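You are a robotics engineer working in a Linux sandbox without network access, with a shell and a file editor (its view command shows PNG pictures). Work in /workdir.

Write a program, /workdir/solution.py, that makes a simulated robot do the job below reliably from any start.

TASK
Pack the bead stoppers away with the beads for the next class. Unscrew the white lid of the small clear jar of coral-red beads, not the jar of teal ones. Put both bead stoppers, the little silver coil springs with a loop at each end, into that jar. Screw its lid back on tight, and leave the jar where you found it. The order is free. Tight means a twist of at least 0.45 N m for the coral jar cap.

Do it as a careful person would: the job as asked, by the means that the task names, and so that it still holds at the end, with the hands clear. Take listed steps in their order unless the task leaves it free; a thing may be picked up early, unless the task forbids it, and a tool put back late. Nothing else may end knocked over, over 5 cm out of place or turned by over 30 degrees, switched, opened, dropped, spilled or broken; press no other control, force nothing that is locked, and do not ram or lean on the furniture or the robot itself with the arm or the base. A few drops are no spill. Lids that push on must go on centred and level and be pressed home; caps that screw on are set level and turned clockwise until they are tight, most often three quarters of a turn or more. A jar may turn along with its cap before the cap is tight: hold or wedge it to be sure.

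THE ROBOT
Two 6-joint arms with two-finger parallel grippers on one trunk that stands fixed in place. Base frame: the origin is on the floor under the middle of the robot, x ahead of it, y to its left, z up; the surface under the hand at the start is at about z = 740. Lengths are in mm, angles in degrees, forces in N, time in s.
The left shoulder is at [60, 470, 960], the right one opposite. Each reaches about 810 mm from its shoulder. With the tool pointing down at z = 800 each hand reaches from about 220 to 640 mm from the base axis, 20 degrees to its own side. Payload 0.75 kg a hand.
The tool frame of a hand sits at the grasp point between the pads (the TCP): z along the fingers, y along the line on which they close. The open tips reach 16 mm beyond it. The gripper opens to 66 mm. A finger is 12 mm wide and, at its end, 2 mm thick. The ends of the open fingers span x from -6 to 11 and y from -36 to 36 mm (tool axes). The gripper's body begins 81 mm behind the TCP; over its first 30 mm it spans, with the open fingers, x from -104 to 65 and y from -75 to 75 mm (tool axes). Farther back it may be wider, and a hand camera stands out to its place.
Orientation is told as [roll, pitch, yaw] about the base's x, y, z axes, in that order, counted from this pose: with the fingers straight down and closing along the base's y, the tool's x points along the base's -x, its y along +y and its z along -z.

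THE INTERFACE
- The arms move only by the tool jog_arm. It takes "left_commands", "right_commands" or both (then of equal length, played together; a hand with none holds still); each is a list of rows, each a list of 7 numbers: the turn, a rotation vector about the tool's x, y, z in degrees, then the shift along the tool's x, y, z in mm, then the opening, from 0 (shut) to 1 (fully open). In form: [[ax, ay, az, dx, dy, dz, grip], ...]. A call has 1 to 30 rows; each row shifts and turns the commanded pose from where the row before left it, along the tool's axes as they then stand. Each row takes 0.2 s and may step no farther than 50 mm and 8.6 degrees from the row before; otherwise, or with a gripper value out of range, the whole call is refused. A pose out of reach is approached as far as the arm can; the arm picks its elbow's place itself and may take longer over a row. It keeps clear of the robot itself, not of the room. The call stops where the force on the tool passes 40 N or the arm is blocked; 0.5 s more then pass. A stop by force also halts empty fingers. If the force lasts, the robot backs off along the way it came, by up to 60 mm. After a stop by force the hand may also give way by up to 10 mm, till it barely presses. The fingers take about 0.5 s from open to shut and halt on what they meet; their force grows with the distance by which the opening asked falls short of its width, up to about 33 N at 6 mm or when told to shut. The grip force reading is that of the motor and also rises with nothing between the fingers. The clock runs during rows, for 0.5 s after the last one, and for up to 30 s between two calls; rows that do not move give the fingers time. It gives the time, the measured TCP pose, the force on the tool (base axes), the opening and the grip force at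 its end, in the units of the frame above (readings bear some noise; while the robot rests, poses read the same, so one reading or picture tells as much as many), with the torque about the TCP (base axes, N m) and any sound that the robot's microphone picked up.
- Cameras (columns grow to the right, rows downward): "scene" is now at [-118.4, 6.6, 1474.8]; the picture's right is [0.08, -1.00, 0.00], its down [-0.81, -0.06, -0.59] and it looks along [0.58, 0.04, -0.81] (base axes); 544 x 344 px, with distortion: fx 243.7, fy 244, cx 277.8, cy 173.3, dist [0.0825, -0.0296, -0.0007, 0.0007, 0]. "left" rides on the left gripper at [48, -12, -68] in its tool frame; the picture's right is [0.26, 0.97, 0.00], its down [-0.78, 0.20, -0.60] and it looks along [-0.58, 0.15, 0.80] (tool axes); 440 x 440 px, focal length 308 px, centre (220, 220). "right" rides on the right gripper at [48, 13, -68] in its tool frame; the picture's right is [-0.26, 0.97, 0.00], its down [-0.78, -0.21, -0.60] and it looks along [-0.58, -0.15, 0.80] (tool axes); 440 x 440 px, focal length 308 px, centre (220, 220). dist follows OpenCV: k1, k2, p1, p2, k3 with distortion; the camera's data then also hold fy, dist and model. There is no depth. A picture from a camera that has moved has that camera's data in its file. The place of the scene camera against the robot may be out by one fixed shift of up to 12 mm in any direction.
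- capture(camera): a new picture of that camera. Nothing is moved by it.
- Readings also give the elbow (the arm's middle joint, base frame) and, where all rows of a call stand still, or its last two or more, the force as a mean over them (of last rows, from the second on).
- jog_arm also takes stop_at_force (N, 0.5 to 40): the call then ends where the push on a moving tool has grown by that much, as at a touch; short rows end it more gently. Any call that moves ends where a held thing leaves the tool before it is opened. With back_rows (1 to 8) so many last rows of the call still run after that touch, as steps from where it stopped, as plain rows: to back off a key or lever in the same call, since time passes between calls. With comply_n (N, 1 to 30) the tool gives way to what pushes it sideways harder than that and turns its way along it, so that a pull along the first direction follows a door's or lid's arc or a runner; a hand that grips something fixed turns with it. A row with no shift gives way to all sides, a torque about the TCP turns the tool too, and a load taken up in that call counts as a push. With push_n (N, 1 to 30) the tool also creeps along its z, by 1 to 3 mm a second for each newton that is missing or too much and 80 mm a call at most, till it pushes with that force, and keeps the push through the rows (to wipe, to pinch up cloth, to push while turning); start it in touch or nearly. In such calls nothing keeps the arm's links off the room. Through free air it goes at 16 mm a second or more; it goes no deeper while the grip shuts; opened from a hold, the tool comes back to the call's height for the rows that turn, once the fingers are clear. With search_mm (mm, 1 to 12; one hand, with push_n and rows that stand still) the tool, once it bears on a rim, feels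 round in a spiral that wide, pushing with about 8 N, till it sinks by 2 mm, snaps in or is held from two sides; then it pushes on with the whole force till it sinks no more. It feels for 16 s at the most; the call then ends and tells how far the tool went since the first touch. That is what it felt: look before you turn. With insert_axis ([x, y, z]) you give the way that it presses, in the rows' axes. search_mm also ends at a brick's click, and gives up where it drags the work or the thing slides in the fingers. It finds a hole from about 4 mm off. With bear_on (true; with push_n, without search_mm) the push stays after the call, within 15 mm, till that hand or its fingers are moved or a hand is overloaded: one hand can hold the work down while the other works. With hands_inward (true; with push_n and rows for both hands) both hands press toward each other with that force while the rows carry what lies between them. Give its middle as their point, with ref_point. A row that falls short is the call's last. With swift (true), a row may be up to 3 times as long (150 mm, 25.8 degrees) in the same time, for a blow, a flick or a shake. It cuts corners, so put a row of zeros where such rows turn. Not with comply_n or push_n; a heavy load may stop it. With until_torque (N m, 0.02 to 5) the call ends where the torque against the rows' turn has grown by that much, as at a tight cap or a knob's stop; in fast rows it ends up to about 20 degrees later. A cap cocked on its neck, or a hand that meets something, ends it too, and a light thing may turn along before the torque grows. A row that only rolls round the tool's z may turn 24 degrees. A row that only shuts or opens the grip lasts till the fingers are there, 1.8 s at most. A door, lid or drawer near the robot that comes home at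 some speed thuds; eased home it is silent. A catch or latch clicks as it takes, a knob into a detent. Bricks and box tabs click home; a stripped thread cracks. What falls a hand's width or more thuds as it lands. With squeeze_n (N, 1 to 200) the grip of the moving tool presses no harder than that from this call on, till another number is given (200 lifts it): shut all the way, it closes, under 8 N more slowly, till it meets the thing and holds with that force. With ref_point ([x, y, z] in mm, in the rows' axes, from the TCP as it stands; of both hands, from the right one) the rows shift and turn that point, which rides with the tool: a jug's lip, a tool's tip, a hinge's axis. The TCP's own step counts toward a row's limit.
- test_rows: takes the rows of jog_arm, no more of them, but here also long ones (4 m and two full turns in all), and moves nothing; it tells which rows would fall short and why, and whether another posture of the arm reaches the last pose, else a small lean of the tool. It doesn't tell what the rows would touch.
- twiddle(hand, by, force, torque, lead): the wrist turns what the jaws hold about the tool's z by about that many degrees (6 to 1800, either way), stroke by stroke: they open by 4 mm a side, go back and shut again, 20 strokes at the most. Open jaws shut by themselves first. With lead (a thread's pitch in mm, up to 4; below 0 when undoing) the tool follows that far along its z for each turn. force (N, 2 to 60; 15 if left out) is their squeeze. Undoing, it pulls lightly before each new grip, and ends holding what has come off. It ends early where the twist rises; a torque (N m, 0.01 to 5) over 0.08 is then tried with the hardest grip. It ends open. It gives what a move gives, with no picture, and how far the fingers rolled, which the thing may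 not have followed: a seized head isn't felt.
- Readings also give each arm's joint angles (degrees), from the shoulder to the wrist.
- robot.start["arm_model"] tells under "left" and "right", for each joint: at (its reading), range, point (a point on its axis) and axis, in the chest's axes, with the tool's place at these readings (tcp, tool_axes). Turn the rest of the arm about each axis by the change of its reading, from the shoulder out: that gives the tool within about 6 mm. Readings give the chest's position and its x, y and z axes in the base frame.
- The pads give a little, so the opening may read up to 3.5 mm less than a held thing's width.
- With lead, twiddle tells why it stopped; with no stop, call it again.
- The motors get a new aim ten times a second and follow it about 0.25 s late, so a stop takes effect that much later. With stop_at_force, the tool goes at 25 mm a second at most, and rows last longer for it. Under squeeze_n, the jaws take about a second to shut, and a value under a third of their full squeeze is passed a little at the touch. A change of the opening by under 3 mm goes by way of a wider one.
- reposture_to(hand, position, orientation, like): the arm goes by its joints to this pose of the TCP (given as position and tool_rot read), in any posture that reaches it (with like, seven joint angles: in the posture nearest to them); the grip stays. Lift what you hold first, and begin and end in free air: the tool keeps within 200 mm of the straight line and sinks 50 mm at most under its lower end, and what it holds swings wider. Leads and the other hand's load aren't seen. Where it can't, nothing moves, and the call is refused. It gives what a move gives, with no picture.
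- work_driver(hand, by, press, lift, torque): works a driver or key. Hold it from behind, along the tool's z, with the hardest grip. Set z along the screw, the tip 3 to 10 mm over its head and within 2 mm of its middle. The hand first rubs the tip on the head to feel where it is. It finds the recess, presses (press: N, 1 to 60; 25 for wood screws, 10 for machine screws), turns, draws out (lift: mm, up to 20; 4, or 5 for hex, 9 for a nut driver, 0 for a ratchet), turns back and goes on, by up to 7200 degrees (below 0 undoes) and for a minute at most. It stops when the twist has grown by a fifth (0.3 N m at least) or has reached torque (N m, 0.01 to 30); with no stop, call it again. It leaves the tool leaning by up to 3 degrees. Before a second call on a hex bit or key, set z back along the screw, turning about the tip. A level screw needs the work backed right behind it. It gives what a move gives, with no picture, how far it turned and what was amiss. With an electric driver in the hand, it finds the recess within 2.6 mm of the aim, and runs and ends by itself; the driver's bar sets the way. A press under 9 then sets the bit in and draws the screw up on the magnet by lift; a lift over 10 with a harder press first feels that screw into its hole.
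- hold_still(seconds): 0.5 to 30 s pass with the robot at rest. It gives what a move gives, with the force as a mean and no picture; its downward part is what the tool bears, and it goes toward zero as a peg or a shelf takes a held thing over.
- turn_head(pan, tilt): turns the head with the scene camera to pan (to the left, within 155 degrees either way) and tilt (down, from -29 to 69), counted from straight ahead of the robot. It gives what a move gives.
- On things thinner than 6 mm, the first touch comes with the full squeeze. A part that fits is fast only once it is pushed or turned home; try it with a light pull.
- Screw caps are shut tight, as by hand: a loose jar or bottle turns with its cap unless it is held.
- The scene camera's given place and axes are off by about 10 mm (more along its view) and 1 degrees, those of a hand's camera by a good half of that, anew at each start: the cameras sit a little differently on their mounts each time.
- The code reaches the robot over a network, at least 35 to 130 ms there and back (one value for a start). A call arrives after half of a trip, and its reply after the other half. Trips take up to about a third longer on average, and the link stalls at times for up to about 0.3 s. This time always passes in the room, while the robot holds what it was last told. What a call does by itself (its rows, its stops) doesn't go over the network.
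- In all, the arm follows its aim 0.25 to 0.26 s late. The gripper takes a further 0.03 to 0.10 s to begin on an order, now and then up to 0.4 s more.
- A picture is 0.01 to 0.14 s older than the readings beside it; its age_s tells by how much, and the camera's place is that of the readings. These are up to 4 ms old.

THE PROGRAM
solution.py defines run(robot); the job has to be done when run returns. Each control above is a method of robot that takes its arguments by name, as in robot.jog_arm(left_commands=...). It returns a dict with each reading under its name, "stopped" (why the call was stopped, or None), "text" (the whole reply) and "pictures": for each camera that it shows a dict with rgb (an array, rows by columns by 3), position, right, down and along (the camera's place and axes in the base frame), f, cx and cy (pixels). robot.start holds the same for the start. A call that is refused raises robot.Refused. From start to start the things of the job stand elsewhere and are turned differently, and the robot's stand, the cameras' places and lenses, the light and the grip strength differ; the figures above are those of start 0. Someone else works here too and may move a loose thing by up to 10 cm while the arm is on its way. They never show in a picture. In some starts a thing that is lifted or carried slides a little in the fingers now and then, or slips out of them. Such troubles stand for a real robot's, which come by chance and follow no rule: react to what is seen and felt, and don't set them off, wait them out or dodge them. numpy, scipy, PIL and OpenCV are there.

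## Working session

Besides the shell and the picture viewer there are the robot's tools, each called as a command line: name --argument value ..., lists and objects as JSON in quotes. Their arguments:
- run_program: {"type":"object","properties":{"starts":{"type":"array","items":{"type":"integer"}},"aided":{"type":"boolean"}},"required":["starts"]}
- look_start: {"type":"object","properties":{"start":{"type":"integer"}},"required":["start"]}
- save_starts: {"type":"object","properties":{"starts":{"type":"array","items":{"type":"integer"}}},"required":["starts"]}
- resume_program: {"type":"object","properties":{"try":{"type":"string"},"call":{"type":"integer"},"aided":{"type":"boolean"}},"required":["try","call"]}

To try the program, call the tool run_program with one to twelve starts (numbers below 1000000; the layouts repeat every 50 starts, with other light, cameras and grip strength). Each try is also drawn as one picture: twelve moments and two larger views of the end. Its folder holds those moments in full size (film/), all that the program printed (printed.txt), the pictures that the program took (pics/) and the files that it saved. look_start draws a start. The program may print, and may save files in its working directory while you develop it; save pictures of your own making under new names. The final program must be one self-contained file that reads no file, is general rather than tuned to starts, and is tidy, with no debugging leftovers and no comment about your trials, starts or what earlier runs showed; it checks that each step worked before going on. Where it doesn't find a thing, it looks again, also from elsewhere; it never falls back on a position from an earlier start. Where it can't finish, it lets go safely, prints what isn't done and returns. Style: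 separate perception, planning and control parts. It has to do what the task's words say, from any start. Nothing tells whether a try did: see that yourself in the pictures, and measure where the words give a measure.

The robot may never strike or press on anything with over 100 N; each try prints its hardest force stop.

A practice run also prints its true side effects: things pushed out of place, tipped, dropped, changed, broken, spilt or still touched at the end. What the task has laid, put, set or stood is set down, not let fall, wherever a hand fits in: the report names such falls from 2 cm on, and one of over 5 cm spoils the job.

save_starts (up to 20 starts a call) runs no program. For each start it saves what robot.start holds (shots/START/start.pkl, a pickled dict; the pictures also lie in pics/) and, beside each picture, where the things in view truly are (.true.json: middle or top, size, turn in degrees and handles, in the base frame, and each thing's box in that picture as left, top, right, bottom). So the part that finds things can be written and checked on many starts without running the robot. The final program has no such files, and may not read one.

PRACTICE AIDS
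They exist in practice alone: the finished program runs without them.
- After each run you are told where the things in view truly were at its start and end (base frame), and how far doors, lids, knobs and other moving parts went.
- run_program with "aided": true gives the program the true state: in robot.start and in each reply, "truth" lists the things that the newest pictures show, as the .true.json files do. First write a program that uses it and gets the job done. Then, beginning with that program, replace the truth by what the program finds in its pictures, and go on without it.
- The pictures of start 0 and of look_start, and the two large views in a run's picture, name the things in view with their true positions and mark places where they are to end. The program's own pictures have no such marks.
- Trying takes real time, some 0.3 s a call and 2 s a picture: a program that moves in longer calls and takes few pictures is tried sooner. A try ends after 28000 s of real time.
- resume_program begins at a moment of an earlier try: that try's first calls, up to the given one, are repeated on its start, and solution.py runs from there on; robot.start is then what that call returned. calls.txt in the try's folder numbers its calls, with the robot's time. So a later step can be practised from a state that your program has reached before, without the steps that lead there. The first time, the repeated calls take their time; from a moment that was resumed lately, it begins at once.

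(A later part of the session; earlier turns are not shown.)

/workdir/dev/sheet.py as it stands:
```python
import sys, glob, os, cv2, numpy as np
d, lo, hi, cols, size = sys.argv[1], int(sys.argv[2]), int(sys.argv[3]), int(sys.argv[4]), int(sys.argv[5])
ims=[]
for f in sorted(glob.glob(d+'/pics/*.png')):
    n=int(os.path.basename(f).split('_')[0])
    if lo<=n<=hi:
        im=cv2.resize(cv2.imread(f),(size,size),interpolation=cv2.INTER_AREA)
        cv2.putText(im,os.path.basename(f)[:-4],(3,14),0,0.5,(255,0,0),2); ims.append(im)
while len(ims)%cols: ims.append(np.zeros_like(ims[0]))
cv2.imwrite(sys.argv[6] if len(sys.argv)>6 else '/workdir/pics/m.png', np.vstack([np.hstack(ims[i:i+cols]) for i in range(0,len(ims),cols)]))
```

run_program --starts '[90,91,92,93,94,95,96,97,98,99]' --aided false

```text
start 90: the program ran to its end; ended at 399 s after 226 calls; force stops 0; side effects: none; picture: runs/047_start90/film.png
truly, at the start (base frame, mm): coral bead jar middle [350.0, -150.0, 836.0], turned -90.0 degrees; spring bead stopper middle [359.0, 180.0, 745.0], turned -123.0 degrees; spring bead stopper middle [393.0, 49.0, 745.0], turned -171.0 degrees; coral jar cap middle [350.0, -150.0, 869.0], turned -90.0 degrees; acrylic block middle [350.0, -150.0, 770.0], turned -90.0 degrees; silver band ring middle [500.0, 50.0, 742.0], turned -90.0 degrees; silver signet ring middle [500.0, 10.0, 744.0], turned -90.0 degrees; repair dish middle [540.0, 160.0, 752.0], turned -90.0 degrees; oval resin pendant middle [530.0, -170.0, 742.0], turned -90.0 degrees; round resin pendant middle [530.0, -110.0, 742.0], turned -90.0 degrees; silver bangle middle [570.0, 30.0, 743.0], turned -90.0 degrees
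truly, at the end (base frame, mm): coral bead jar middle [350.0, -147.0, 836.0], turned -88.0 degrees; spring bead stopper middle [347.0, -151.0, 834.0], turned -68.0 degrees; spring bead stopper middle [361.0, -142.0, 837.0], turned 102.0 degrees; coral jar cap middle [350.0, -147.0, 869.0], turned -26.0 degrees; acrylic block middle [350.0, -150.0, 770.0], turned -90.0 degrees; teal jar cap middle [600.0, 350.0, 809.0], turned -90.0 degrees; bead dish middle [515.0, 310.0, 757.0], turned -90.0 degrees; repair dish middle [540.0, 160.0, 752.0], turned -90.0 degrees; oval resin pendant middle [530.0, -170.0, 742.0], turned -90.0 degrees; teal bead jar middle [600.0, 350.0, 776.0], turned -90.0 degrees; purple bracelet middle [570.0, 505.0, 852.0], turned -90.0 degrees; hand mirror middle [585.0, -315.0, 746.0], turned 0.0 degrees; bead scale middle [585.0, -510.0, 749.0], turned -90.0 degrees; round resin pendant middle [530.0, -110.0, 742.0], turned -90.0 degrees; measuring jug middle [740.0, 260.0, 812.0], turned -150.0 degrees; silver bangle middle [570.0, 30.0, 743.0], turned -90.0 degrees
truly, parts that move: bead scale tare button slides from 0 (shut) to 2 (open) mm: -0 at the start, -0 to -0 on the way, -0 at the end; lamp timer key slides from 0 (shut) to 2 (open) mm: -0 at the start, -0 to -0 on the way, -0 at the end; lamp tray slides from 0 (shut) to 100 (open) mm: 0 at the start, 0 to 0 on the way, 0 at the end; cleaner start key slides from 0 (shut) to 2 (open) mm: -0 at the start, -0 to -0 on the way, -0 at the end; turntable plate turns from 0 (shut) to 360 (open) degrees: -0 at the start, -0 to -0 on the way, -0 at the end; turntable key slides from 0 (shut) to 2 (open) mm: -0 at the start, -0 to -0 on the way, -0 at the end; 10 dollar key slides from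 0 (shut) to 2 (open) mm: -0 at the start, -0 to -0 on the way, -0 at the end; cleaner lid turns from 0 (shut) to 100 (open) degrees: -0 at the start, -0 to -0 on the way, -0 at the end
Not done: 1 of 2 stoppers were not seen to go into the jar.

start 91: the program ran to its end; ended at 304 s after 192 calls; force stops 0; side effects: none; picture: runs/047_start91/film.png
truly, at the start (base frame, mm): coral bead jar middle [450.0, -150.0, 836.0], turned -90.0 degrees; spring bead stopper middle [330.0, 30.0, 745.0], turned -178.0 degrees; spring bead stopper middle [498.0, 83.0, 745.0], turned -80.0 degrees; coral jar cap middle [450.0, -150.0, 869.0], turned -90.0 degrees; acrylic block middle [450.0, -150.0, 770.0], turned -90.0 degrees; oval resin pendant middle [630.0, -170.0, 742.0], turned -90.0 degrees; round resin pendant middle [630.0, -110.0, 742.0], turned -90.0 degrees; silver band ring middle [600.0, 50.0, 742.0], turned -90.0 degrees
truly, at the end (base frame, mm): coral bead jar middle [447.0, -148.0, 836.0], turned -84.0 degrees; spring bead stopper middle [452.0, -150.0, 840.0], turned 133.0 degrees; spring bead stopper middle [438.0, -157.0, 836.0], turned -59.0 degrees; coral jar cap middle [447.0, -148.0, 869.0], turned -26.0 degrees; acrylic block middle [450.0, -150.0, 770.0], turned -90.0 degrees; oval resin pendant middle [630.0, -170.0, 742.0], turned -90.0 degrees; round resin pendant middle [630.0, -110.0, 742.0], turned -90.0 degrees; tool drawer middle [504.0, 92.0, 637.0], slid to 0.0 (shut 0.0, open 340.0); silver bangle middle [670.0, 30.0, 743.0], turned -90.0 degrees; repair dish middle [640.0, 160.0, 752.0], turned -90.0 degrees; hand mirror middle [685.0, -315.0, 746.0], turned 0.0 degrees; packing drawer middle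 [504.0, -437.0, 637.0], slid to 0.0 (shut 0.0, open 340.0)
truly, parts that move: packing drawer slides from 0 (shut) to 340 (open) mm: 0 at the start, 0 to 0 on the way, 0 at the end; tool drawer slides from 0 (shut) to 340 (open) mm: 0 at the start, 0 to 0 on the way, 0 at the end; cleaner start key slides from 0 (shut) to 2 (open) mm: -0 at the start, -0 to -0 on the way, -0 at the end; bead scale tare button slides from 0 (shut) to 2 (open) mm: -0 at the start, -0 to -0 on the way, -0 at the end; lamp timer key slides from 0 (shut) to 2 (open) mm: -0 at the start, -0 to -0 on the way, -0 at the end; lamp tray slides from 0 (shut) to 100 (open) mm: 0 at the start, 0 to 0 on the way, 0 at the end; turntable key slides from 0 (shut) to 2 (open) mm: -0 at the start, -0 to -0 on the way, -0 at the end; turntable plate turns from 0 (shut) to 360 (open) degrees: -0 at the start, -0 to -0 on the way, -0 at the end
Both stoppers are in the jar and its lid is tight.

start 92: the program ran to its end; ended at 313 s after 199 calls; force stops 0; side effects: none; picture: runs/047_start92/film.png
truly, at the start (base frame, mm): coral bead jar middle [400.0, -200.0, 836.0], turned -90.0 degrees; spring bead stopper middle [387.0, 82.0, 745.0], turned 19.0 degrees; spring bead stopper middle [453.0, 89.0, 745.0], turned 131.0 degrees; coral jar cap middle [400.0, -200.0, 869.0], turned -90.0 degrees; acrylic block middle [400.0, -200.0, 770.0], turned -90.0 degrees; silver band ring middle [550.0, 0.0, 742.0], turned -90.0 degrees; silver signet ring middle [550.0, -40.0, 744.0], turned -90.0 degrees; repair dish middle [590.0, 110.0, 752.0], turned -90.0 degrees
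truly, at the end (base frame, mm): coral bead jar middle [398.0, -200.0, 836.0], turned -90.0 degrees; spring bead stopper middle [391.0, -207.0, 834.0], turned -60.0 degrees; spring bead stopper middle [403.0, -203.0, 840.0], turned 129.0 degrees; coral jar cap middle [398.0, -200.0, 869.0], turned -17.0 degrees; acrylic block middle [400.0, -200.0, 770.0], turned -90.0 degrees; oval resin pendant middle [580.0, -220.0, 742.0], turned -90.0 degrees; round resin pendant middle [580.0, -160.0, 742.0], turned -90.0 degrees; tool drawer middle [454.0, 42.0, 637.0], slid to 0.0 (shut 0.0, open 340.0); silver bangle middle [620.0, -20.0, 743.0], turned -90.0 degrees; repair dish middle [590.0, 110.0, 752.0], turned -90.0 degrees; hand mirror middle [635.0, -365.0, 746.0], turned 0.0 degrees; packing drawer middle [454.0, -487.0, 637.0], slid to 0.0 (shut 0.0, open 340.0); bead dish middle [565.0, 260.0, 757.0], turned -90.0 degrees
truly, parts that move: tool drawer slides from 0 (shut) to 340 (open) mm: 0 at the start, 0 to 0 on the way, 0 at the end; packing drawer slides from 0 (shut) to 340 (open) mm: 0 at the start, 0 to 0 on the way, 0 at the end; lamp timer key slides from 0 (shut) to 2 (open) mm: -0 at the start, -0 to -0 on the way, -0 at the end; lamp tray slides from 0 (shut) to 100 (open) mm: 0 at the start, 0 to 0 on the way, 0 at the end; cleaner start key slides from 0 (shut) to 2 (open) mm: -0 at the start, -0 to -0 on the way, -0 at the end; bead scale tare button slides from 0 (shut) to 2 (open) mm: -0 at the start, -0 to -0 on the way, -0 at the end; turntable key slides from 0 (shut) to 2 (open) mm: -0 at the start, -0 to -0 on the way, -0 at the end
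Both stoppers are in the jar and its lid is tight.

start 93: the program ran to its end; ended at 289 s after 178 calls; force stops 1, the hardest at 40 N; side effects: none; picture: runs/047_start93/film.png
truly, at the start (base frame, mm): coral bead jar middle [350.0, -200.0, 836.0], turned -90.0 degrees; spring bead stopper middle [239.0, 15.0, 745.0], turned 23.0 degrees; spring bead stopper middle [396.0, 98.0, 745.0], turned 12.0 degrees; coral jar cap middle [350.0, -200.0, 869.0], turned -90.0 degrees; acrylic block middle [350.0, -200.0, 770.0], turned -90.0 degrees; silver band ring middle [500.0, 0.0, 742.0], turned -90.0 degrees; silver signet ring middle [500.0, -40.0, 744.0], turned -90.0 degrees; repair dish middle [540.0, 110.0, 752.0], turned -90.0 degrees; silver bangle middle [570.0, -20.0, 743.0], turned -90.0 degrees; round resin pendant middle [530.0, -160.0, 742.0], turned -90.0 degrees
truly, at the end (base frame, mm): coral bead jar middle [347.0, -202.0, 836.0], turned -91.0 degrees; spring bead stopper middle [361.0, -199.0, 837.0], turned 108.0 degrees; spring bead stopper middle [346.0, -206.0, 835.0], turned -67.0 degrees; coral jar cap middle [347.0, -202.0, 869.0], turned -12.0 degrees; acrylic block middle [350.0, -200.0, 770.0], turned -90.0 degrees; oval resin pendant middle [530.0, -220.0, 742.0], turned -90.0 degrees; round resin pendant middle [530.0, -160.0, 742.0], turned -90.0 degrees; silver bangle middle [570.0, -20.0, 743.0], turned -90.0 degrees; repair dish middle [540.0, 110.0, 752.0], turned -90.0 degrees; hand mirror middle [585.0, -365.0, 746.0], turned 0.0 degrees; bead dish middle [515.0, 260.0, 757.0], turned -90.0 degrees
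truly, parts that move: cleaner start key slides from 0 (shut) to 2 (open) mm: -0 at the start, -0 to -0 on the way, -0 at the end; lamp timer key slides from 0 (shut) to 2 (open) mm: -0 at the start, -0 to -0 on the way, -0 at the end; lamp tray slides from 0 (shut) to 100 (open) mm: 0 at the start, 0 to 0 on the way, 0 at the end; turntable plate turns from 0 (shut) to 360 (open) degrees: -0 at the start, -0 to -0 on the way, -0 at the end; cleaner lid turns from 0 (shut) to 100 (open) degrees: -0 at the start, -0 to -0 on the way, -0 at the end; bead scale tare button slides from 0 (shut) to 2 (open) mm: -0 at the start, -0 to -0 on the way, -0 at the end; turntable key slides from 0 (shut) to 2 (open) mm: -0 at the start, -0 to -0 on the way, -0 at the end
Both stoppers are in the jar and its lid is tight.

start 94: the program ran to its end; ended at 326 s after 191 calls; force stops 0; side effects: none; picture: runs/047_start94/film.png
truly, at the start (base frame, mm): coral bead jar middle [350.0, -100.0, 836.0], turned -90.0 degrees; spring bead stopper middle [356.0, 206.0, 745.0], turned 80.0 degrees; spring bead stopper middle [394.0, 118.0, 745.0], turned -44.0 degrees; coral jar cap middle [350.0, -100.0, 869.0], turned -90.0 degrees; acrylic block middle [350.0, -100.0, 770.0], turned -90.0 degrees; silver band ring middle [500.0, 100.0, 742.0], turned -90.0 degrees; silver signet ring middle [500.0, 60.0, 744.0], turned -90.0 degrees; repair dish middle [540.0, 210.0, 752.0], turned -90.0 degrees; silver bangle middle [570.0, 80.0, 743.0], turned -90.0 degrees; bead dish middle [515.0, 360.0, 757.0], turned -90.0 degrees; oval resin pendant middle [530.0, -120.0, 742.0], turned -90.0 degrees; round resin pendant middle [530.0, -60.0, 742.0], turned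 -90.0 degrees; cleaner start key middle [664.0, 144.0, 783.0], slid to -0.0 (shut 0.0, open 2.0); teal jar cap middle [600.0, 400.0, 809.0], turned -90.0 degrees
truly, at the end (base frame, mm): coral bead jar middle [350.0, -100.0, 836.0], turned -90.0 degrees; spring bead stopper middle [362.0, -97.0, 837.0], turned 118.0 degrees; spring bead stopper middle [347.0, -105.0, 835.0], turned -68.0 degrees; coral jar cap middle [350.0, -100.0, 869.0], turned -27.0 degrees; acrylic block middle [350.0, -100.0, 770.0], turned -90.0 degrees; oval resin pendant middle [530.0, -120.0, 742.0], turned -90.0 degrees; round resin pendant middle [530.0, -60.0, 742.0], turned -90.0 degrees; silver bangle middle [570.0, 80.0, 743.0], turned -90.0 degrees; repair dish middle [540.0, 210.0, 752.0], turned -90.0 degrees; hand mirror middle [585.0, -265.0, 746.0], turned 0.0 degrees; bead dish middle [515.0, 360.0, 757.0], turned -90.0 degrees
truly, parts that move: cleaner start key slides from 0 (shut) to 2 (open) mm: -0 at the start, -0 to -0 on the way, -0 at the end; 10 dollar key slides from 0 (shut) to 2 (open) mm: -0 at the start, -0 to -0 on the way, -0 at the end; turntable key slides from 0 (shut) to 2 (open) mm: -0 at the start, -0 to -0 on the way, -0 at the end; bead scale tare button slides from 0 (shut) to 2 (open) mm: -0 at the start, -0 to -0 on the way, -0 at the end; 25 dollar key slides from 0 (shut) to 2 (open) mm: -0 at the start, -0 to -0 on the way, -0 at the end; lamp timer key slides from 0 (shut) to 2 (open) mm: -0 at the start, -0 to -0 on the way, -0 at the end; lamp tray slides from 0 (shut) to 100 (open) mm: 0 at the start, 0 to 0 on the way, 0 at the end; turntable plate turns from 0 (shut) to 360 (open) degrees: -0 at the start, -0 to -0 on the way, -0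 at the end
Both stoppers are in the jar and its lid is tight.

start 95: the program ran to its end; ended at 279 s after 163 calls; force stops 0; side effects: none; picture: runs/047_start95/film.png
truly, at the start (base frame, mm): coral bead jar middle [350.0, -150.0, 836.0], turned -90.0 degrees; spring bead stopper middle [317.0, 99.0, 745.0], turned -121.0 degrees; spring bead stopper middle [392.0, 146.0, 745.0], turned -178.0 degrees; coral jar cap middle [350.0, -150.0, 869.0], turned -90.0 degrees; acrylic block middle [350.0, -150.0, 770.0], turned -90.0 degrees; oval resin pendant middle [530.0, -170.0, 742.0], turned -90.0 degrees; round resin pendant middle [530.0, -110.0, 742.0], turned -90.0 degrees; silver band ring middle [500.0, 50.0, 742.0], turned -90.0 degrees; silver signet ring middle [500.0, 10.0, 744.0], turned -90.0 degrees; repair dish middle [540.0, 160.0, 752.0], turned -90.0 degrees
truly, at the end (base frame, mm): coral bead jar middle [353.0, -149.0, 836.0], turned -90.0 degrees; spring bead stopper middle [345.0, -159.0, 843.0], turned 175.0 degrees; spring bead stopper middle [356.0, -139.0, 836.0], turned -97.0 degrees; coral jar cap middle [353.0, -149.0, 869.0], turned -47.0 degrees; acrylic block middle [350.0, -150.0, 770.0], turned -90.0 degrees; silver signet ring middle [500.0, 10.0, 744.0], turned -90.0 degrees; oval resin pendant middle [530.0, -170.0, 742.0], turned -90.0 degrees; round resin pendant middle [530.0, -110.0, 742.0], turned -90.0 degrees; silver bangle middle [570.0, 30.0, 743.0], turned -90.0 degrees; repair dish middle [540.0, 160.0, 752.0], turned -90.0 degrees; hand mirror middle [585.0, -315.0, 746.0], turned 0.0 degrees; bead dish middle [515.0, 310.0, 757.0], turned -90.0 degrees
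truly, parts that move: bead scale tare button slides from 0 (shut) to 2 (open) mm: -0 at the start, -0 to -0 on the way, -0 at the end; turntable key slides from 0 (shut) to 2 (open) mm: -0 at the start, -0 to -0 on the way, -0 at the end; lamp timer key slides from 0 (shut) to 2 (open) mm: -0 at the start, -0 to -0 on the way, -0 at the end; lamp tray slides from 0 (shut) to 100 (open) mm: 0 at the start, 0 to 0 on the way, 0 at the end; cleaner start key slides from 0 (shut) to 2 (open) mm: -0 at the start, -0 to -0 on the way, -0 at the end; turntable plate turns from 0 (shut) to 360 (open) degrees: -0 at the start, -0 to -0 on the way, -0 at the end
Both stoppers are in the jar and its lid is tight.

start 96: the program ran to its end; ended at 288 s after 178 calls; force stops 0; side effects: none; picture: runs/047_start96/film.png
truly, at the start (base frame, mm): coral bead jar middle [400.0, -200.0, 836.0], turned -90.0 degrees; spring bead stopper middle [292.0, 20.0, 745.0], turned 165.0 degrees; spring bead stopper middle [417.0, 56.0, 745.0], turned -17.0 degrees; coral jar cap middle [400.0, -200.0, 869.0], turned -90.0 degrees; acrylic block middle [400.0, -200.0, 770.0], turned -90.0 degrees; oval resin pendant middle [580.0, -220.0, 742.0], turned -90.0 degrees; round resin pendant middle [580.0, -160.0, 742.0], turned -90.0 degrees; silver band ring middle [550.0, 0.0, 742.0], turned -90.0 degrees; silver signet ring middle [550.0, -40.0, 744.0], turned -90.0 degrees; repair dish middle [590.0, 110.0, 752.0], turned -90.0 degrees; hand mirror middle [635.0, -365.0, 746.0], turned 0.0 degrees
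truly, at the end (base frame, mm): coral bead jar middle [397.0, -202.0, 836.0], turned -90.0 degrees; spring bead stopper middle [408.0, -197.0, 838.0], turned 117.0 degrees; spring bead stopper middle [397.0, -209.0, 839.0], turned -59.0 degrees; coral jar cap middle [397.0, -202.0, 869.0], turned -16.0 degrees; acrylic block middle [400.0, -200.0, 770.0], turned -90.0 degrees; oval resin pendant middle [580.0, -220.0, 742.0], turned -90.0 degrees; round resin pendant middle [580.0, -160.0, 742.0], turned -90.0 degrees; tool drawer middle [454.0, 42.0, 637.0], slid to 0.0 (shut 0.0, open 340.0); silver bangle middle [620.0, -20.0, 743.0], turned -90.0 degrees; repair dish middle [590.0, 110.0, 752.0], turned -90.0 degrees; hand mirror middle [635.0, -365.0, 746.0], turned 0.0 degrees; packing drawer middle [454.0, -487.0, 637.0], slid to 0.0 (shut 0.0, open 340.0); bead dish middle [565.0, 260.0, 757.0], turned -90.0 degrees
truly, parts that move: tool drawer slides from 0 (shut) to 340 (open) mm: 0 at the start, 0 to 0 on the way, 0 at the end; bead scale tare button slides from 0 (shut) to 2 (open) mm: -0 at the start, -0 to -0 on the way, -0 at the end; 10 dollar key slides from 0 (shut) to 2 (open) mm: -0 at the start, -0 to -0 on the way, -0 at the end; packing drawer slides from 0 (shut) to 340 (open) mm: 0 at the start, 0 to 0 on the way, 0 at the end; 25 dollar key slides from 0 (shut) to 2 (open) mm: -0 at the start, -0 to -0 on the way, -0 at the end; lamp timer key slides from 0 (shut) to 2 (open) mm: -0 at the start, -0 to -0 on the way, -0 at the end; lamp tray slides from 0 (shut) to 100 (open) mm: 0 at the start, 0 to 0 on the way, 0 at the end; cleaner start key slides from 0 (shut) to 2 (open) mm: -0 at the start, -0 to -0 on the way, -0 at the end
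Both stoppers are in the jar and its lid is tight.

start 97: the program ran to its end; ended at 287 s after 174 calls; force stops 0; side effects: none; picture: runs/047_start97/film.png
truly, at the start (base frame, mm): coral bead jar middle [400.0, -200.0, 836.0], turned -90.0 degrees; spring bead stopper middle [416.0, -16.0, 745.0], turned -143.0 degrees; spring bead stopper middle [483.0, 74.0, 745.0], turned -82.0 degrees; coral jar cap middle [400.0, -200.0, 869.0], turned -90.0 degrees; acrylic block middle [400.0, -200.0, 770.0], turned -90.0 degrees; silver band ring middle [550.0, 0.0, 742.0], turned -90.0 degrees; silver signet ring middle [550.0, -40.0, 744.0], turned -90.0 degrees; repair dish middle [590.0, 110.0, 752.0], turned -90.0 degrees; tool drawer middle [454.0, 42.0, 637.0], slid to 0.0 (shut 0.0, open 340.0)
truly, at the end (base frame, mm): coral bead jar middle [401.0, -199.0, 836.0], turned -89.0 degrees; spring bead stopper middle [411.0, -196.0, 837.0], turned -69.0 degrees; spring bead stopper middle [397.0, -204.0, 835.0], turned -70.0 degrees; coral jar cap middle [401.0, -199.0, 869.0], turned -27.0 degrees; acrylic block middle [400.0, -200.0, 770.0], turned -90.0 degrees; oval resin pendant middle [580.0, -220.0, 742.0], turned -90.0 degrees; round resin pendant middle [580.0, -160.0, 742.0], turned -90.0 degrees; tool drawer middle [454.0, 42.0, 637.0], slid to 0.0 (shut 0.0, open 340.0); silver bangle middle [620.0, -20.0, 743.0], turned -90.0 degrees; repair dish middle [590.0, 110.0, 752.0], turned -90.0 degrees; hand mirror middle [635.0, -365.0, 746.0], turned 0.0 degrees; bead dish middle [565.0, 260.0, 757.0], turned -90.0 degrees; packing drawer middle [454.0, -487.0, 637.0], slid to 0.0 (shut 0.0, open 340.0)
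truly, parts that move: tool drawer slides from 0 (shut) to 340 (open) mm: 0 at the start, 0 to 0 on the way, 0 at the end; cleaner start key slides from 0 (shut) to 2 (open) mm: -0 at the start, -0 to -0 on the way, -0 at the end; packing drawer slides from 0 (shut) to 340 (open) mm: 0 at the start, 0 to 0 on the way, 0 at the end; lamp timer key slides from 0 (shut) to 2 (open) mm: -0 at the start, -0 to -0 on the way, -0 at the end; lamp tray slides from 0 (shut) to 100 (open) mm: 0 at the start, 0 to 0 on the way, 0 at the end; bead scale tare button slides from 0 (shut) to 2 (open) mm: -0 at the start, -0 to -0 on the way, -0 at the end; turntable key slides from 0 (shut) to 2 (open) mm: -0 at the start, -0 to -0 on the way, -0 at the end; 10 dollar key slides from 0 (shut) to 2 (open) mm: -0 at the start, -0 to -0 on the way, -0 at the end
Both stoppers are in the jar and its lid is tight.

start 98: the program ran to its end; ended at 329 s after 197 calls; force stops 0; side effects: none; picture: runs/047_start98/film.png
truly, at the start (base frame, mm): coral bead jar middle [400.0, -150.0, 836.0], turned -90.0 degrees; spring bead stopper middle [441.0, 157.0, 745.0], turned -99.0 degrees; spring bead stopper middle [493.0, 127.0, 745.0], turned 20.0 degrees; coral jar cap middle [400.0, -150.0, 869.0], turned -90.0 degrees; acrylic block middle [400.0, -150.0, 770.0], turned -90.0 degrees
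truly, at the end (base frame, mm): coral bead jar middle [402.0, -147.0, 836.0], turned -87.0 degrees; spring bead stopper middle [412.0, -137.0, 835.0], turned -48.0 degrees; spring bead stopper middle [400.0, -151.0, 835.0], turned -51.0 degrees; coral jar cap middle [402.0, -147.0, 869.0], turned -10.0 degrees; acrylic block middle [400.0, -150.0, 770.0], turned -90.0 degrees; oval resin pendant middle [580.0, -170.0, 742.0], turned -90.0 degrees; round resin pendant middle [580.0, -110.0, 742.0], turned -90.0 degrees; tool drawer middle [454.0, 92.0, 637.0], slid to 0.0 (shut 0.0, open 340.0); silver bangle middle [620.0, 30.0, 743.0], turned -90.0 degrees; repair dish middle [590.0, 160.0, 752.0], turned -90.0 degrees; hand mirror middle [635.0, -315.0, 746.0], turned 0.0 degrees; bead dish middle [565.0, 310.0, 757.0], turned -90.0 degrees; packing drawer middle [454.0, -437.0, 637.0], slid to 0.0 (shut 0.0, open 340.0)
truly, parts that move: tool drawer slides from 0 (shut) to 340 (open) mm: 0 at the start, 0 to 0 on the way, 0 at the end; bead scale tare button slides from 0 (shut) to 2 (open) mm: -0 at the start, -0 to -0 on the way, -0 at the end; packing drawer slides from 0 (shut) to 340 (open) mm: 0 at the start, 0 to 0 on the way, 0 at the end; lamp timer key slides from 0 (shut) to 2 (open) mm: -0 at the start, -0 to -0 on the way, -0 at the end; lamp tray slides from 0 (shut) to 100 (open) mm: 0 at the start, 0 to 0 on the way, 0 at the end; cleaner start key slides from 0 (shut) to 2 (open) mm: -0 at the start, -0 to -0 on the way, -0 at the end; turntable key slides from 0 (shut) to 2 (open) mm: -0 at the start, -0 to -0 on the way, -0 at the end
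Both stoppers are in the jar and its lid is tight.

start 99: the program ran to its end; ended at 283 s after 179 calls; force stops 0; side effects: none; picture: runs/047_start99/film.png
truly, at the start (base frame, mm): coral bead jar middle [400.0, -200.0, 836.0], turned -90.0 degrees; spring bead stopper middle [379.0, 29.0, 745.0], turned 143.0 degrees; spring bead stopper middle [489.0, -15.0, 745.0], turned 174.0 degrees; coral jar cap middle [400.0, -200.0, 869.0], turned -90.0 degrees; acrylic block middle [400.0, -200.0, 770.0], turned -90.0 degrees; silver band ring middle [550.0, 0.0, 742.0], turned -90.0 degrees; silver signet ring middle [550.0, -40.0, 744.0], turned -90.0 degrees; repair dish middle [590.0, 110.0, 752.0], turned -90.0 degrees
truly, at the end (base frame, mm): coral bead jar middle [399.0, -201.0, 836.0], turned -90.0 degrees; spring bead stopper middle [401.0, -194.0, 843.0], turned 131.0 degrees; spring bead stopper middle [397.0, -199.0, 833.0], turned -46.0 degrees; coral jar cap middle [399.0, -201.0, 869.0], turned -27.0 degrees; acrylic block middle [400.0, -200.0, 770.0], turned -90.0 degrees; oval resin pendant middle [580.0, -220.0, 742.0], turned -90.0 degrees; round resin pendant middle [580.0, -160.0, 742.0], turned -90.0 degrees; tool drawer middle [454.0, 42.0, 637.0], slid to 0.0 (shut 0.0, open 340.0); silver bangle middle [620.0, -20.0, 743.0], turned -90.0 degrees; repair dish middle [590.0, 110.0, 752.0], turned -90.0 degrees; hand mirror middle [635.0, -365.0, 746.0], turned 0.0 degrees; cleaner start key middle [714.0, 44.0, 783.0], slid to -0.0 (shut 0.0, open 2.0); bead dish middle [565.0, 260.0, 757.0], turned -90.0 degrees; packing drawer middle [454.0, -487.0, 637.0], slid to 0.0 (shut 0.0, open 340.0)
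truly, parts that move: tool drawer slides from 0 (shut) to 340 (open) mm: 0 at the start, 0 to 0 on the way, 0 at the end; cleaner start key slides from 0 (shut) to 2 (open) mm: -0 at the start, -0 to -0 on the way, -0 at the end; packing drawer slides from 0 (shut) to 340 (open) mm: 0 at the start, 0 to 0 on the way, 0 at the end; lamp timer key slides from 0 (shut) to 2 (open) mm: -0 at the start, -0 to -0 on the way, -0 at the end; lamp tray slides from 0 (shut) to 100 (open) mm: 0 at the start, 0 to 0 on the way, 0 at the end; turntable key slides from 0 (shut) to 2 (open) mm: -0 at the start, -0 to -0 on the way, -0 at the end
Both stoppers are in the jar and its lid is tight.
```

```bash
cd /workdir; ls runs/047_start90/pics | grep png | tr '\n' ' '; echo; sed -n '138,163p' runs/047_start95/calls.txt | sed 's/ s / /; s/jog_arm/j/' | tr '\n' ';'; python3 dev/sheet.py runs/047_start90 60 150 5 300 pics/m1.png; ./build.sh src/50_task.py dev/dbg.py dev/trace.py
```

```text
000_left.png 000_right.png 000_scene.png 003_left.png 004_scene.png 008_left.png 012_left.png 014_left.png 019_left.png 021_left.png 024_left.png 029_left.png 030_left.png 035_left.png 044_left.png 047_left.png 048_left.png 051_right.png 056_right.png 063_right.png 070_left.png 079_left.png 082_left.png 086_left.png 089_left.png 093_left.png 105_left.png 119_left.png 121_left.png 125_left.png 129_left.png 135_left.png 145_left.png 158_left.png 160_left.png 162_left.png 165_left.png 167_left.png 169_left.png 171_left.png 174_left.png 177_left.png 179_left.png 183_left.png 192_left.png 196_left.png 198_right.png 201_left.png 208_left.png 210_left.png 211_right.png 219_left.png 236_right.png 244_right.png 247_right.png 249_right.png 253_right.png 255_right.png 257_right.png 259_right.png 261_right.png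 264_right.png 
138 250.5 j;139 251.3 j;140 252.1 j;141 252.9 j;142 253.8 j;143 254.6 j;144 254.7 capture;145 257.3 j;146 258.1 j;147 258.9 j;148 259.7 j;149 260.5 j;150 261.4 j;151 262.2 j;152 263.0 j;153 263.8 j;154 264.6 j;155 265.5 j;156 266.7 j;157 268.7 j;158 269.9 j;159 272.4 j;160 274.4 j;161 274.5 capture;162 276.1 j;163 278.9 j;1884 solution.py
```

View /workdir/pics/m1.png

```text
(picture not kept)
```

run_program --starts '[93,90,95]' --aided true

```text
start 93: the program ran to its end; ended at 1048 s after 606 calls; force stops 1, the hardest at 40 N; side effects: none; picture: runs/048_start93/film.png
truly, at the start (base frame, mm): coral bead jar middle [350.0, -200.0, 836.0], turned -90.0 degrees; spring bead stopper middle [239.0, 15.0, 745.0], turned 23.0 degrees; spring bead stopper middle [396.0, 98.0, 745.0], turned 12.0 degrees; coral jar cap middle [350.0, -200.0, 869.0], turned -90.0 degrees; acrylic block middle [350.0, -200.0, 770.0], turned -90.0 degrees; silver band ring middle [500.0, 0.0, 742.0], turned -90.0 degrees; silver signet ring middle [500.0, -40.0, 744.0], turned -90.0 degrees; repair dish middle [540.0, 110.0, 752.0], turned -90.0 degrees; silver bangle middle [570.0, -20.0, 743.0], turned -90.0 degrees; round resin pendant middle [530.0, -160.0, 742.0], turned -90.0 degrees
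truly, at the end (base frame, mm): coral bead jar middle [352.0, -201.0, 836.0], turned -93.0 degrees; spring bead stopper middle [352.0, -205.0, 832.0], turned 112.0 degrees; spring bead stopper middle [355.0, -201.0, 839.0], turned 112.0 degrees; coral jar cap middle [352.0, -201.0, 869.0], turned 93.0 degrees; acrylic block middle [350.0, -200.0, 770.0], turned -90.0 degrees; oval resin pendant middle [530.0, -220.0, 742.0], turned -90.0 degrees; round resin pendant middle [530.0, -160.0, 742.0], turned -90.0 degrees; silver bangle middle [570.0, -20.0, 743.0], turned -90.0 degrees; repair dish middle [540.0, 110.0, 752.0], turned -90.0 degrees; hand mirror middle [585.0, -365.0, 746.0], turned 0.0 degrees; bead dish middle [515.0, 260.0, 757.0], turned -90.0 degrees
truly, parts that move: cleaner start key slides from 0 (shut) to 2 (open) mm: -0 at the start, -0 to -0 on the way, -0 at the end; lamp timer key slides from 0 (shut) to 2 (open) mm: -0 at the start, -0 to -0 on the way, -0 at the end; lamp tray slides from 0 (shut) to 100 (open) mm: 0 at the start, 0 to 0 on the way, 0 at the end; turntable plate turns from 0 (shut) to 360 (open) degrees: -0 at the start, -0 to -0 on the way, -0 at the end; cleaner lid turns from 0 (shut) to 100 (open) degrees: -0 at the start, -0 to -0 on the way, -0 at the end; bead scale tare button slides from 0 (shut) to 2 (open) mm: -0 at the start, -0 to -0 on the way, -0 at the end; turntable key slides from 0 (shut) to 2 (open) mm: -0 at the start, -0 to -0 on the way, -0 at the end; packing drawer slides from 0 (shut) to 340 (open) mm: 0 at the start, 0 to 0 on the way, 0 at the end
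Both stoppers are in the jar and its lid is tight.

start 90: the program ran to its end; ended at 399 s after 222 calls; force stops 1, the hardest at 40 N; side effects: bead stopper on the floor; picture: runs/048_start90/film.png
truly, at the start (base frame, mm): coral bead jar middle [350.0, -150.0, 836.0], turned -90.0 degrees; spring bead stopper middle [359.0, 180.0, 745.0], turned -123.0 degrees; spring bead stopper middle [393.0, 49.0, 745.0], turned -171.0 degrees; coral jar cap middle [350.0, -150.0, 869.0], turned -90.0 degrees; acrylic block middle [350.0, -150.0, 770.0], turned -90.0 degrees; silver band ring middle [500.0, 50.0, 742.0], turned -90.0 degrees; silver signet ring middle [500.0, 10.0, 744.0], turned -90.0 degrees; repair dish middle [540.0, 160.0, 752.0], turned -90.0 degrees; oval resin pendant middle [530.0, -170.0, 742.0], turned -90.0 degrees; round resin pendant middle [530.0, -110.0, 742.0], turned -90.0 degrees; silver bangle middle [570.0, 30.0, 743.0], turned -90.0 degrees
truly, at the end (base frame, mm): coral bead jar middle [354.0, -151.0, 836.0], turned -90.0 degrees; spring bead stopper middle [353.0, -155.0, 834.0], turned -56.0 degrees; coral jar cap middle [354.0, -151.0, 869.0], turned -9.0 degrees; acrylic block middle [351.0, -150.0, 770.0], turned -90.0 degrees; teal jar cap middle [600.0, 350.0, 809.0], turned -90.0 degrees; bead dish middle [515.0, 310.0, 757.0], turned -90.0 degrees; bead scale tare button middle [499.0, -565.0, 759.0], slid to -0.0 (shut 0.0, open 2.0); oval resin pendant middle [530.0, -170.0, 742.0], turned -90.0 degrees; repair dish middle [540.0, 160.0, 752.0], turned -90.0 degrees; purple bracelet middle [570.0, 505.0, 852.0], turned -90.0 degrees; teal bead jar middle [600.0, 350.0, 776.0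], turned -90.0 degrees; bead scale middle [585.0, -510.0, 749.0], turned -90.0 degrees; hand mirror middle [585.0, -315.0, 746.0], turned 0.0 degrees; round resin pendant middle [530.0, -110.0, 742.0], turned -90.0 degrees; measuring jug middle [740.0, 260.0, 812.0], turned -150.0 degrees; bracelet arm middle [570.0, 530.0, 810.0], turned -90.0 degrees
truly, parts that move: bead scale tare button slides from 0 (shut) to 2 (open) mm: -0 at the start, -0 to -0 on the way, -0 at the end; lamp timer key slides from 0 (shut) to 2 (open) mm: -0 at the start, -0 to -0 on the way, -0 at the end; lamp tray slides from 0 (shut) to 100 (open) mm: 0 at the start, 0 to 0 on the way, 0 at the end; cleaner start key slides from 0 (shut) to 2 (open) mm: -0 at the start, -0 to -0 on the way, -0 at the end; turntable plate turns from 0 (shut) to 360 (open) degrees: -0 at the start, -0 to -0 on the way, -0 at the end; turntable key slides from 0 (shut) to 2 (open) mm: -0 at the start, -0 to -0 on the way, -0 at the end; cleaner lid turns from 0 (shut) to 100 (open) degrees: -0 at the start, -0 to -0 on the way, -0 at the end; 10 dollar key slides from 0 (shut) to 2 (open) mm: -0 at the start, -0 to -0 on the way, -0 at the end
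Not done: 1 of 2 stoppers were not seen to go into the jar.

start 95: the program ran to its end; ended at 280 s after 166 calls; force stops 0; side effects: none; picture: runs/048_start95/film.png
truly, at the start (base frame, mm): coral bead jar middle [350.0, -150.0, 836.0], turned -90.0 degrees; spring bead stopper middle [317.0, 99.0, 745.0], turned -121.0 degrees; spring bead stopper middle [392.0, 146.0, 745.0], turned -178.0 degrees; coral jar cap middle [350.0, -150.0, 869.0], turned -90.0 degrees; acrylic block middle [350.0, -150.0, 770.0], turned -90.0 degrees; oval resin pendant middle [530.0, -170.0, 742.0], turned -90.0 degrees; round resin pendant middle [530.0, -110.0, 742.0], turned -90.0 degrees; silver band ring middle [500.0, 50.0, 742.0], turned -90.0 degrees; silver signet ring middle [500.0, 10.0, 744.0], turned -90.0 degrees; repair dish middle [540.0, 160.0, 752.0], turned -90.0 degrees
truly, at the end (base frame, mm): coral bead jar middle [350.0, -150.0, 836.0], turned -91.0 degrees; spring bead stopper middle [338.0, -156.0, 836.0], turned -56.0 degrees; spring bead stopper middle [351.0, -153.0, 836.0], turned 108.0 degrees; coral jar cap middle [350.0, -150.0, 869.0], turned -54.0 degrees; acrylic block middle [350.0, -150.0, 770.0], turned -90.0 degrees; silver signet ring middle [500.0, 10.0, 744.0], turned -90.0 degrees; round resin pendant middle [530.0, -110.0, 742.0], turned -90.0 degrees; oval resin pendant middle [530.0, -170.0, 742.0], turned -90.0 degrees; silver bangle middle [570.0, 30.0, 743.0], turned -90.0 degrees; repair dish middle [540.0, 160.0, 752.0], turned -90.0 degrees; hand mirror middle [585.0, -315.0, 746.0], turned 0.0 degrees; bead dish middle [515.0, 310.0, 757.0], turned -90.0 degrees
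truly, parts that move: bead scale tare button slides from 0 (shut) to 2 (open) mm: -0 at the start, -0 to -0 on the way, -0 at the end; turntable key slides from 0 (shut) to 2 (open) mm: -0 at the start, -0 to -0 on the way, -0 at the end; lamp timer key slides from 0 (shut) to 2 (open) mm: -0 at the start, -0 to -0 on the way, -0 at the end; lamp tray slides from 0 (shut) to 100 (open) mm: 0 at the start, 0 to 0 on the way, 0 at the end; cleaner start key slides from 0 (shut) to 2 (open) mm: -0 at the start, -0 to -0 on the way, -0 at the end; turntable plate turns from 0 (shut) to 360 (open) degrees: -0 at the start, -0 to -0 on the way, -0 at the end
Both stoppers are in the jar and its lid is tight.
```

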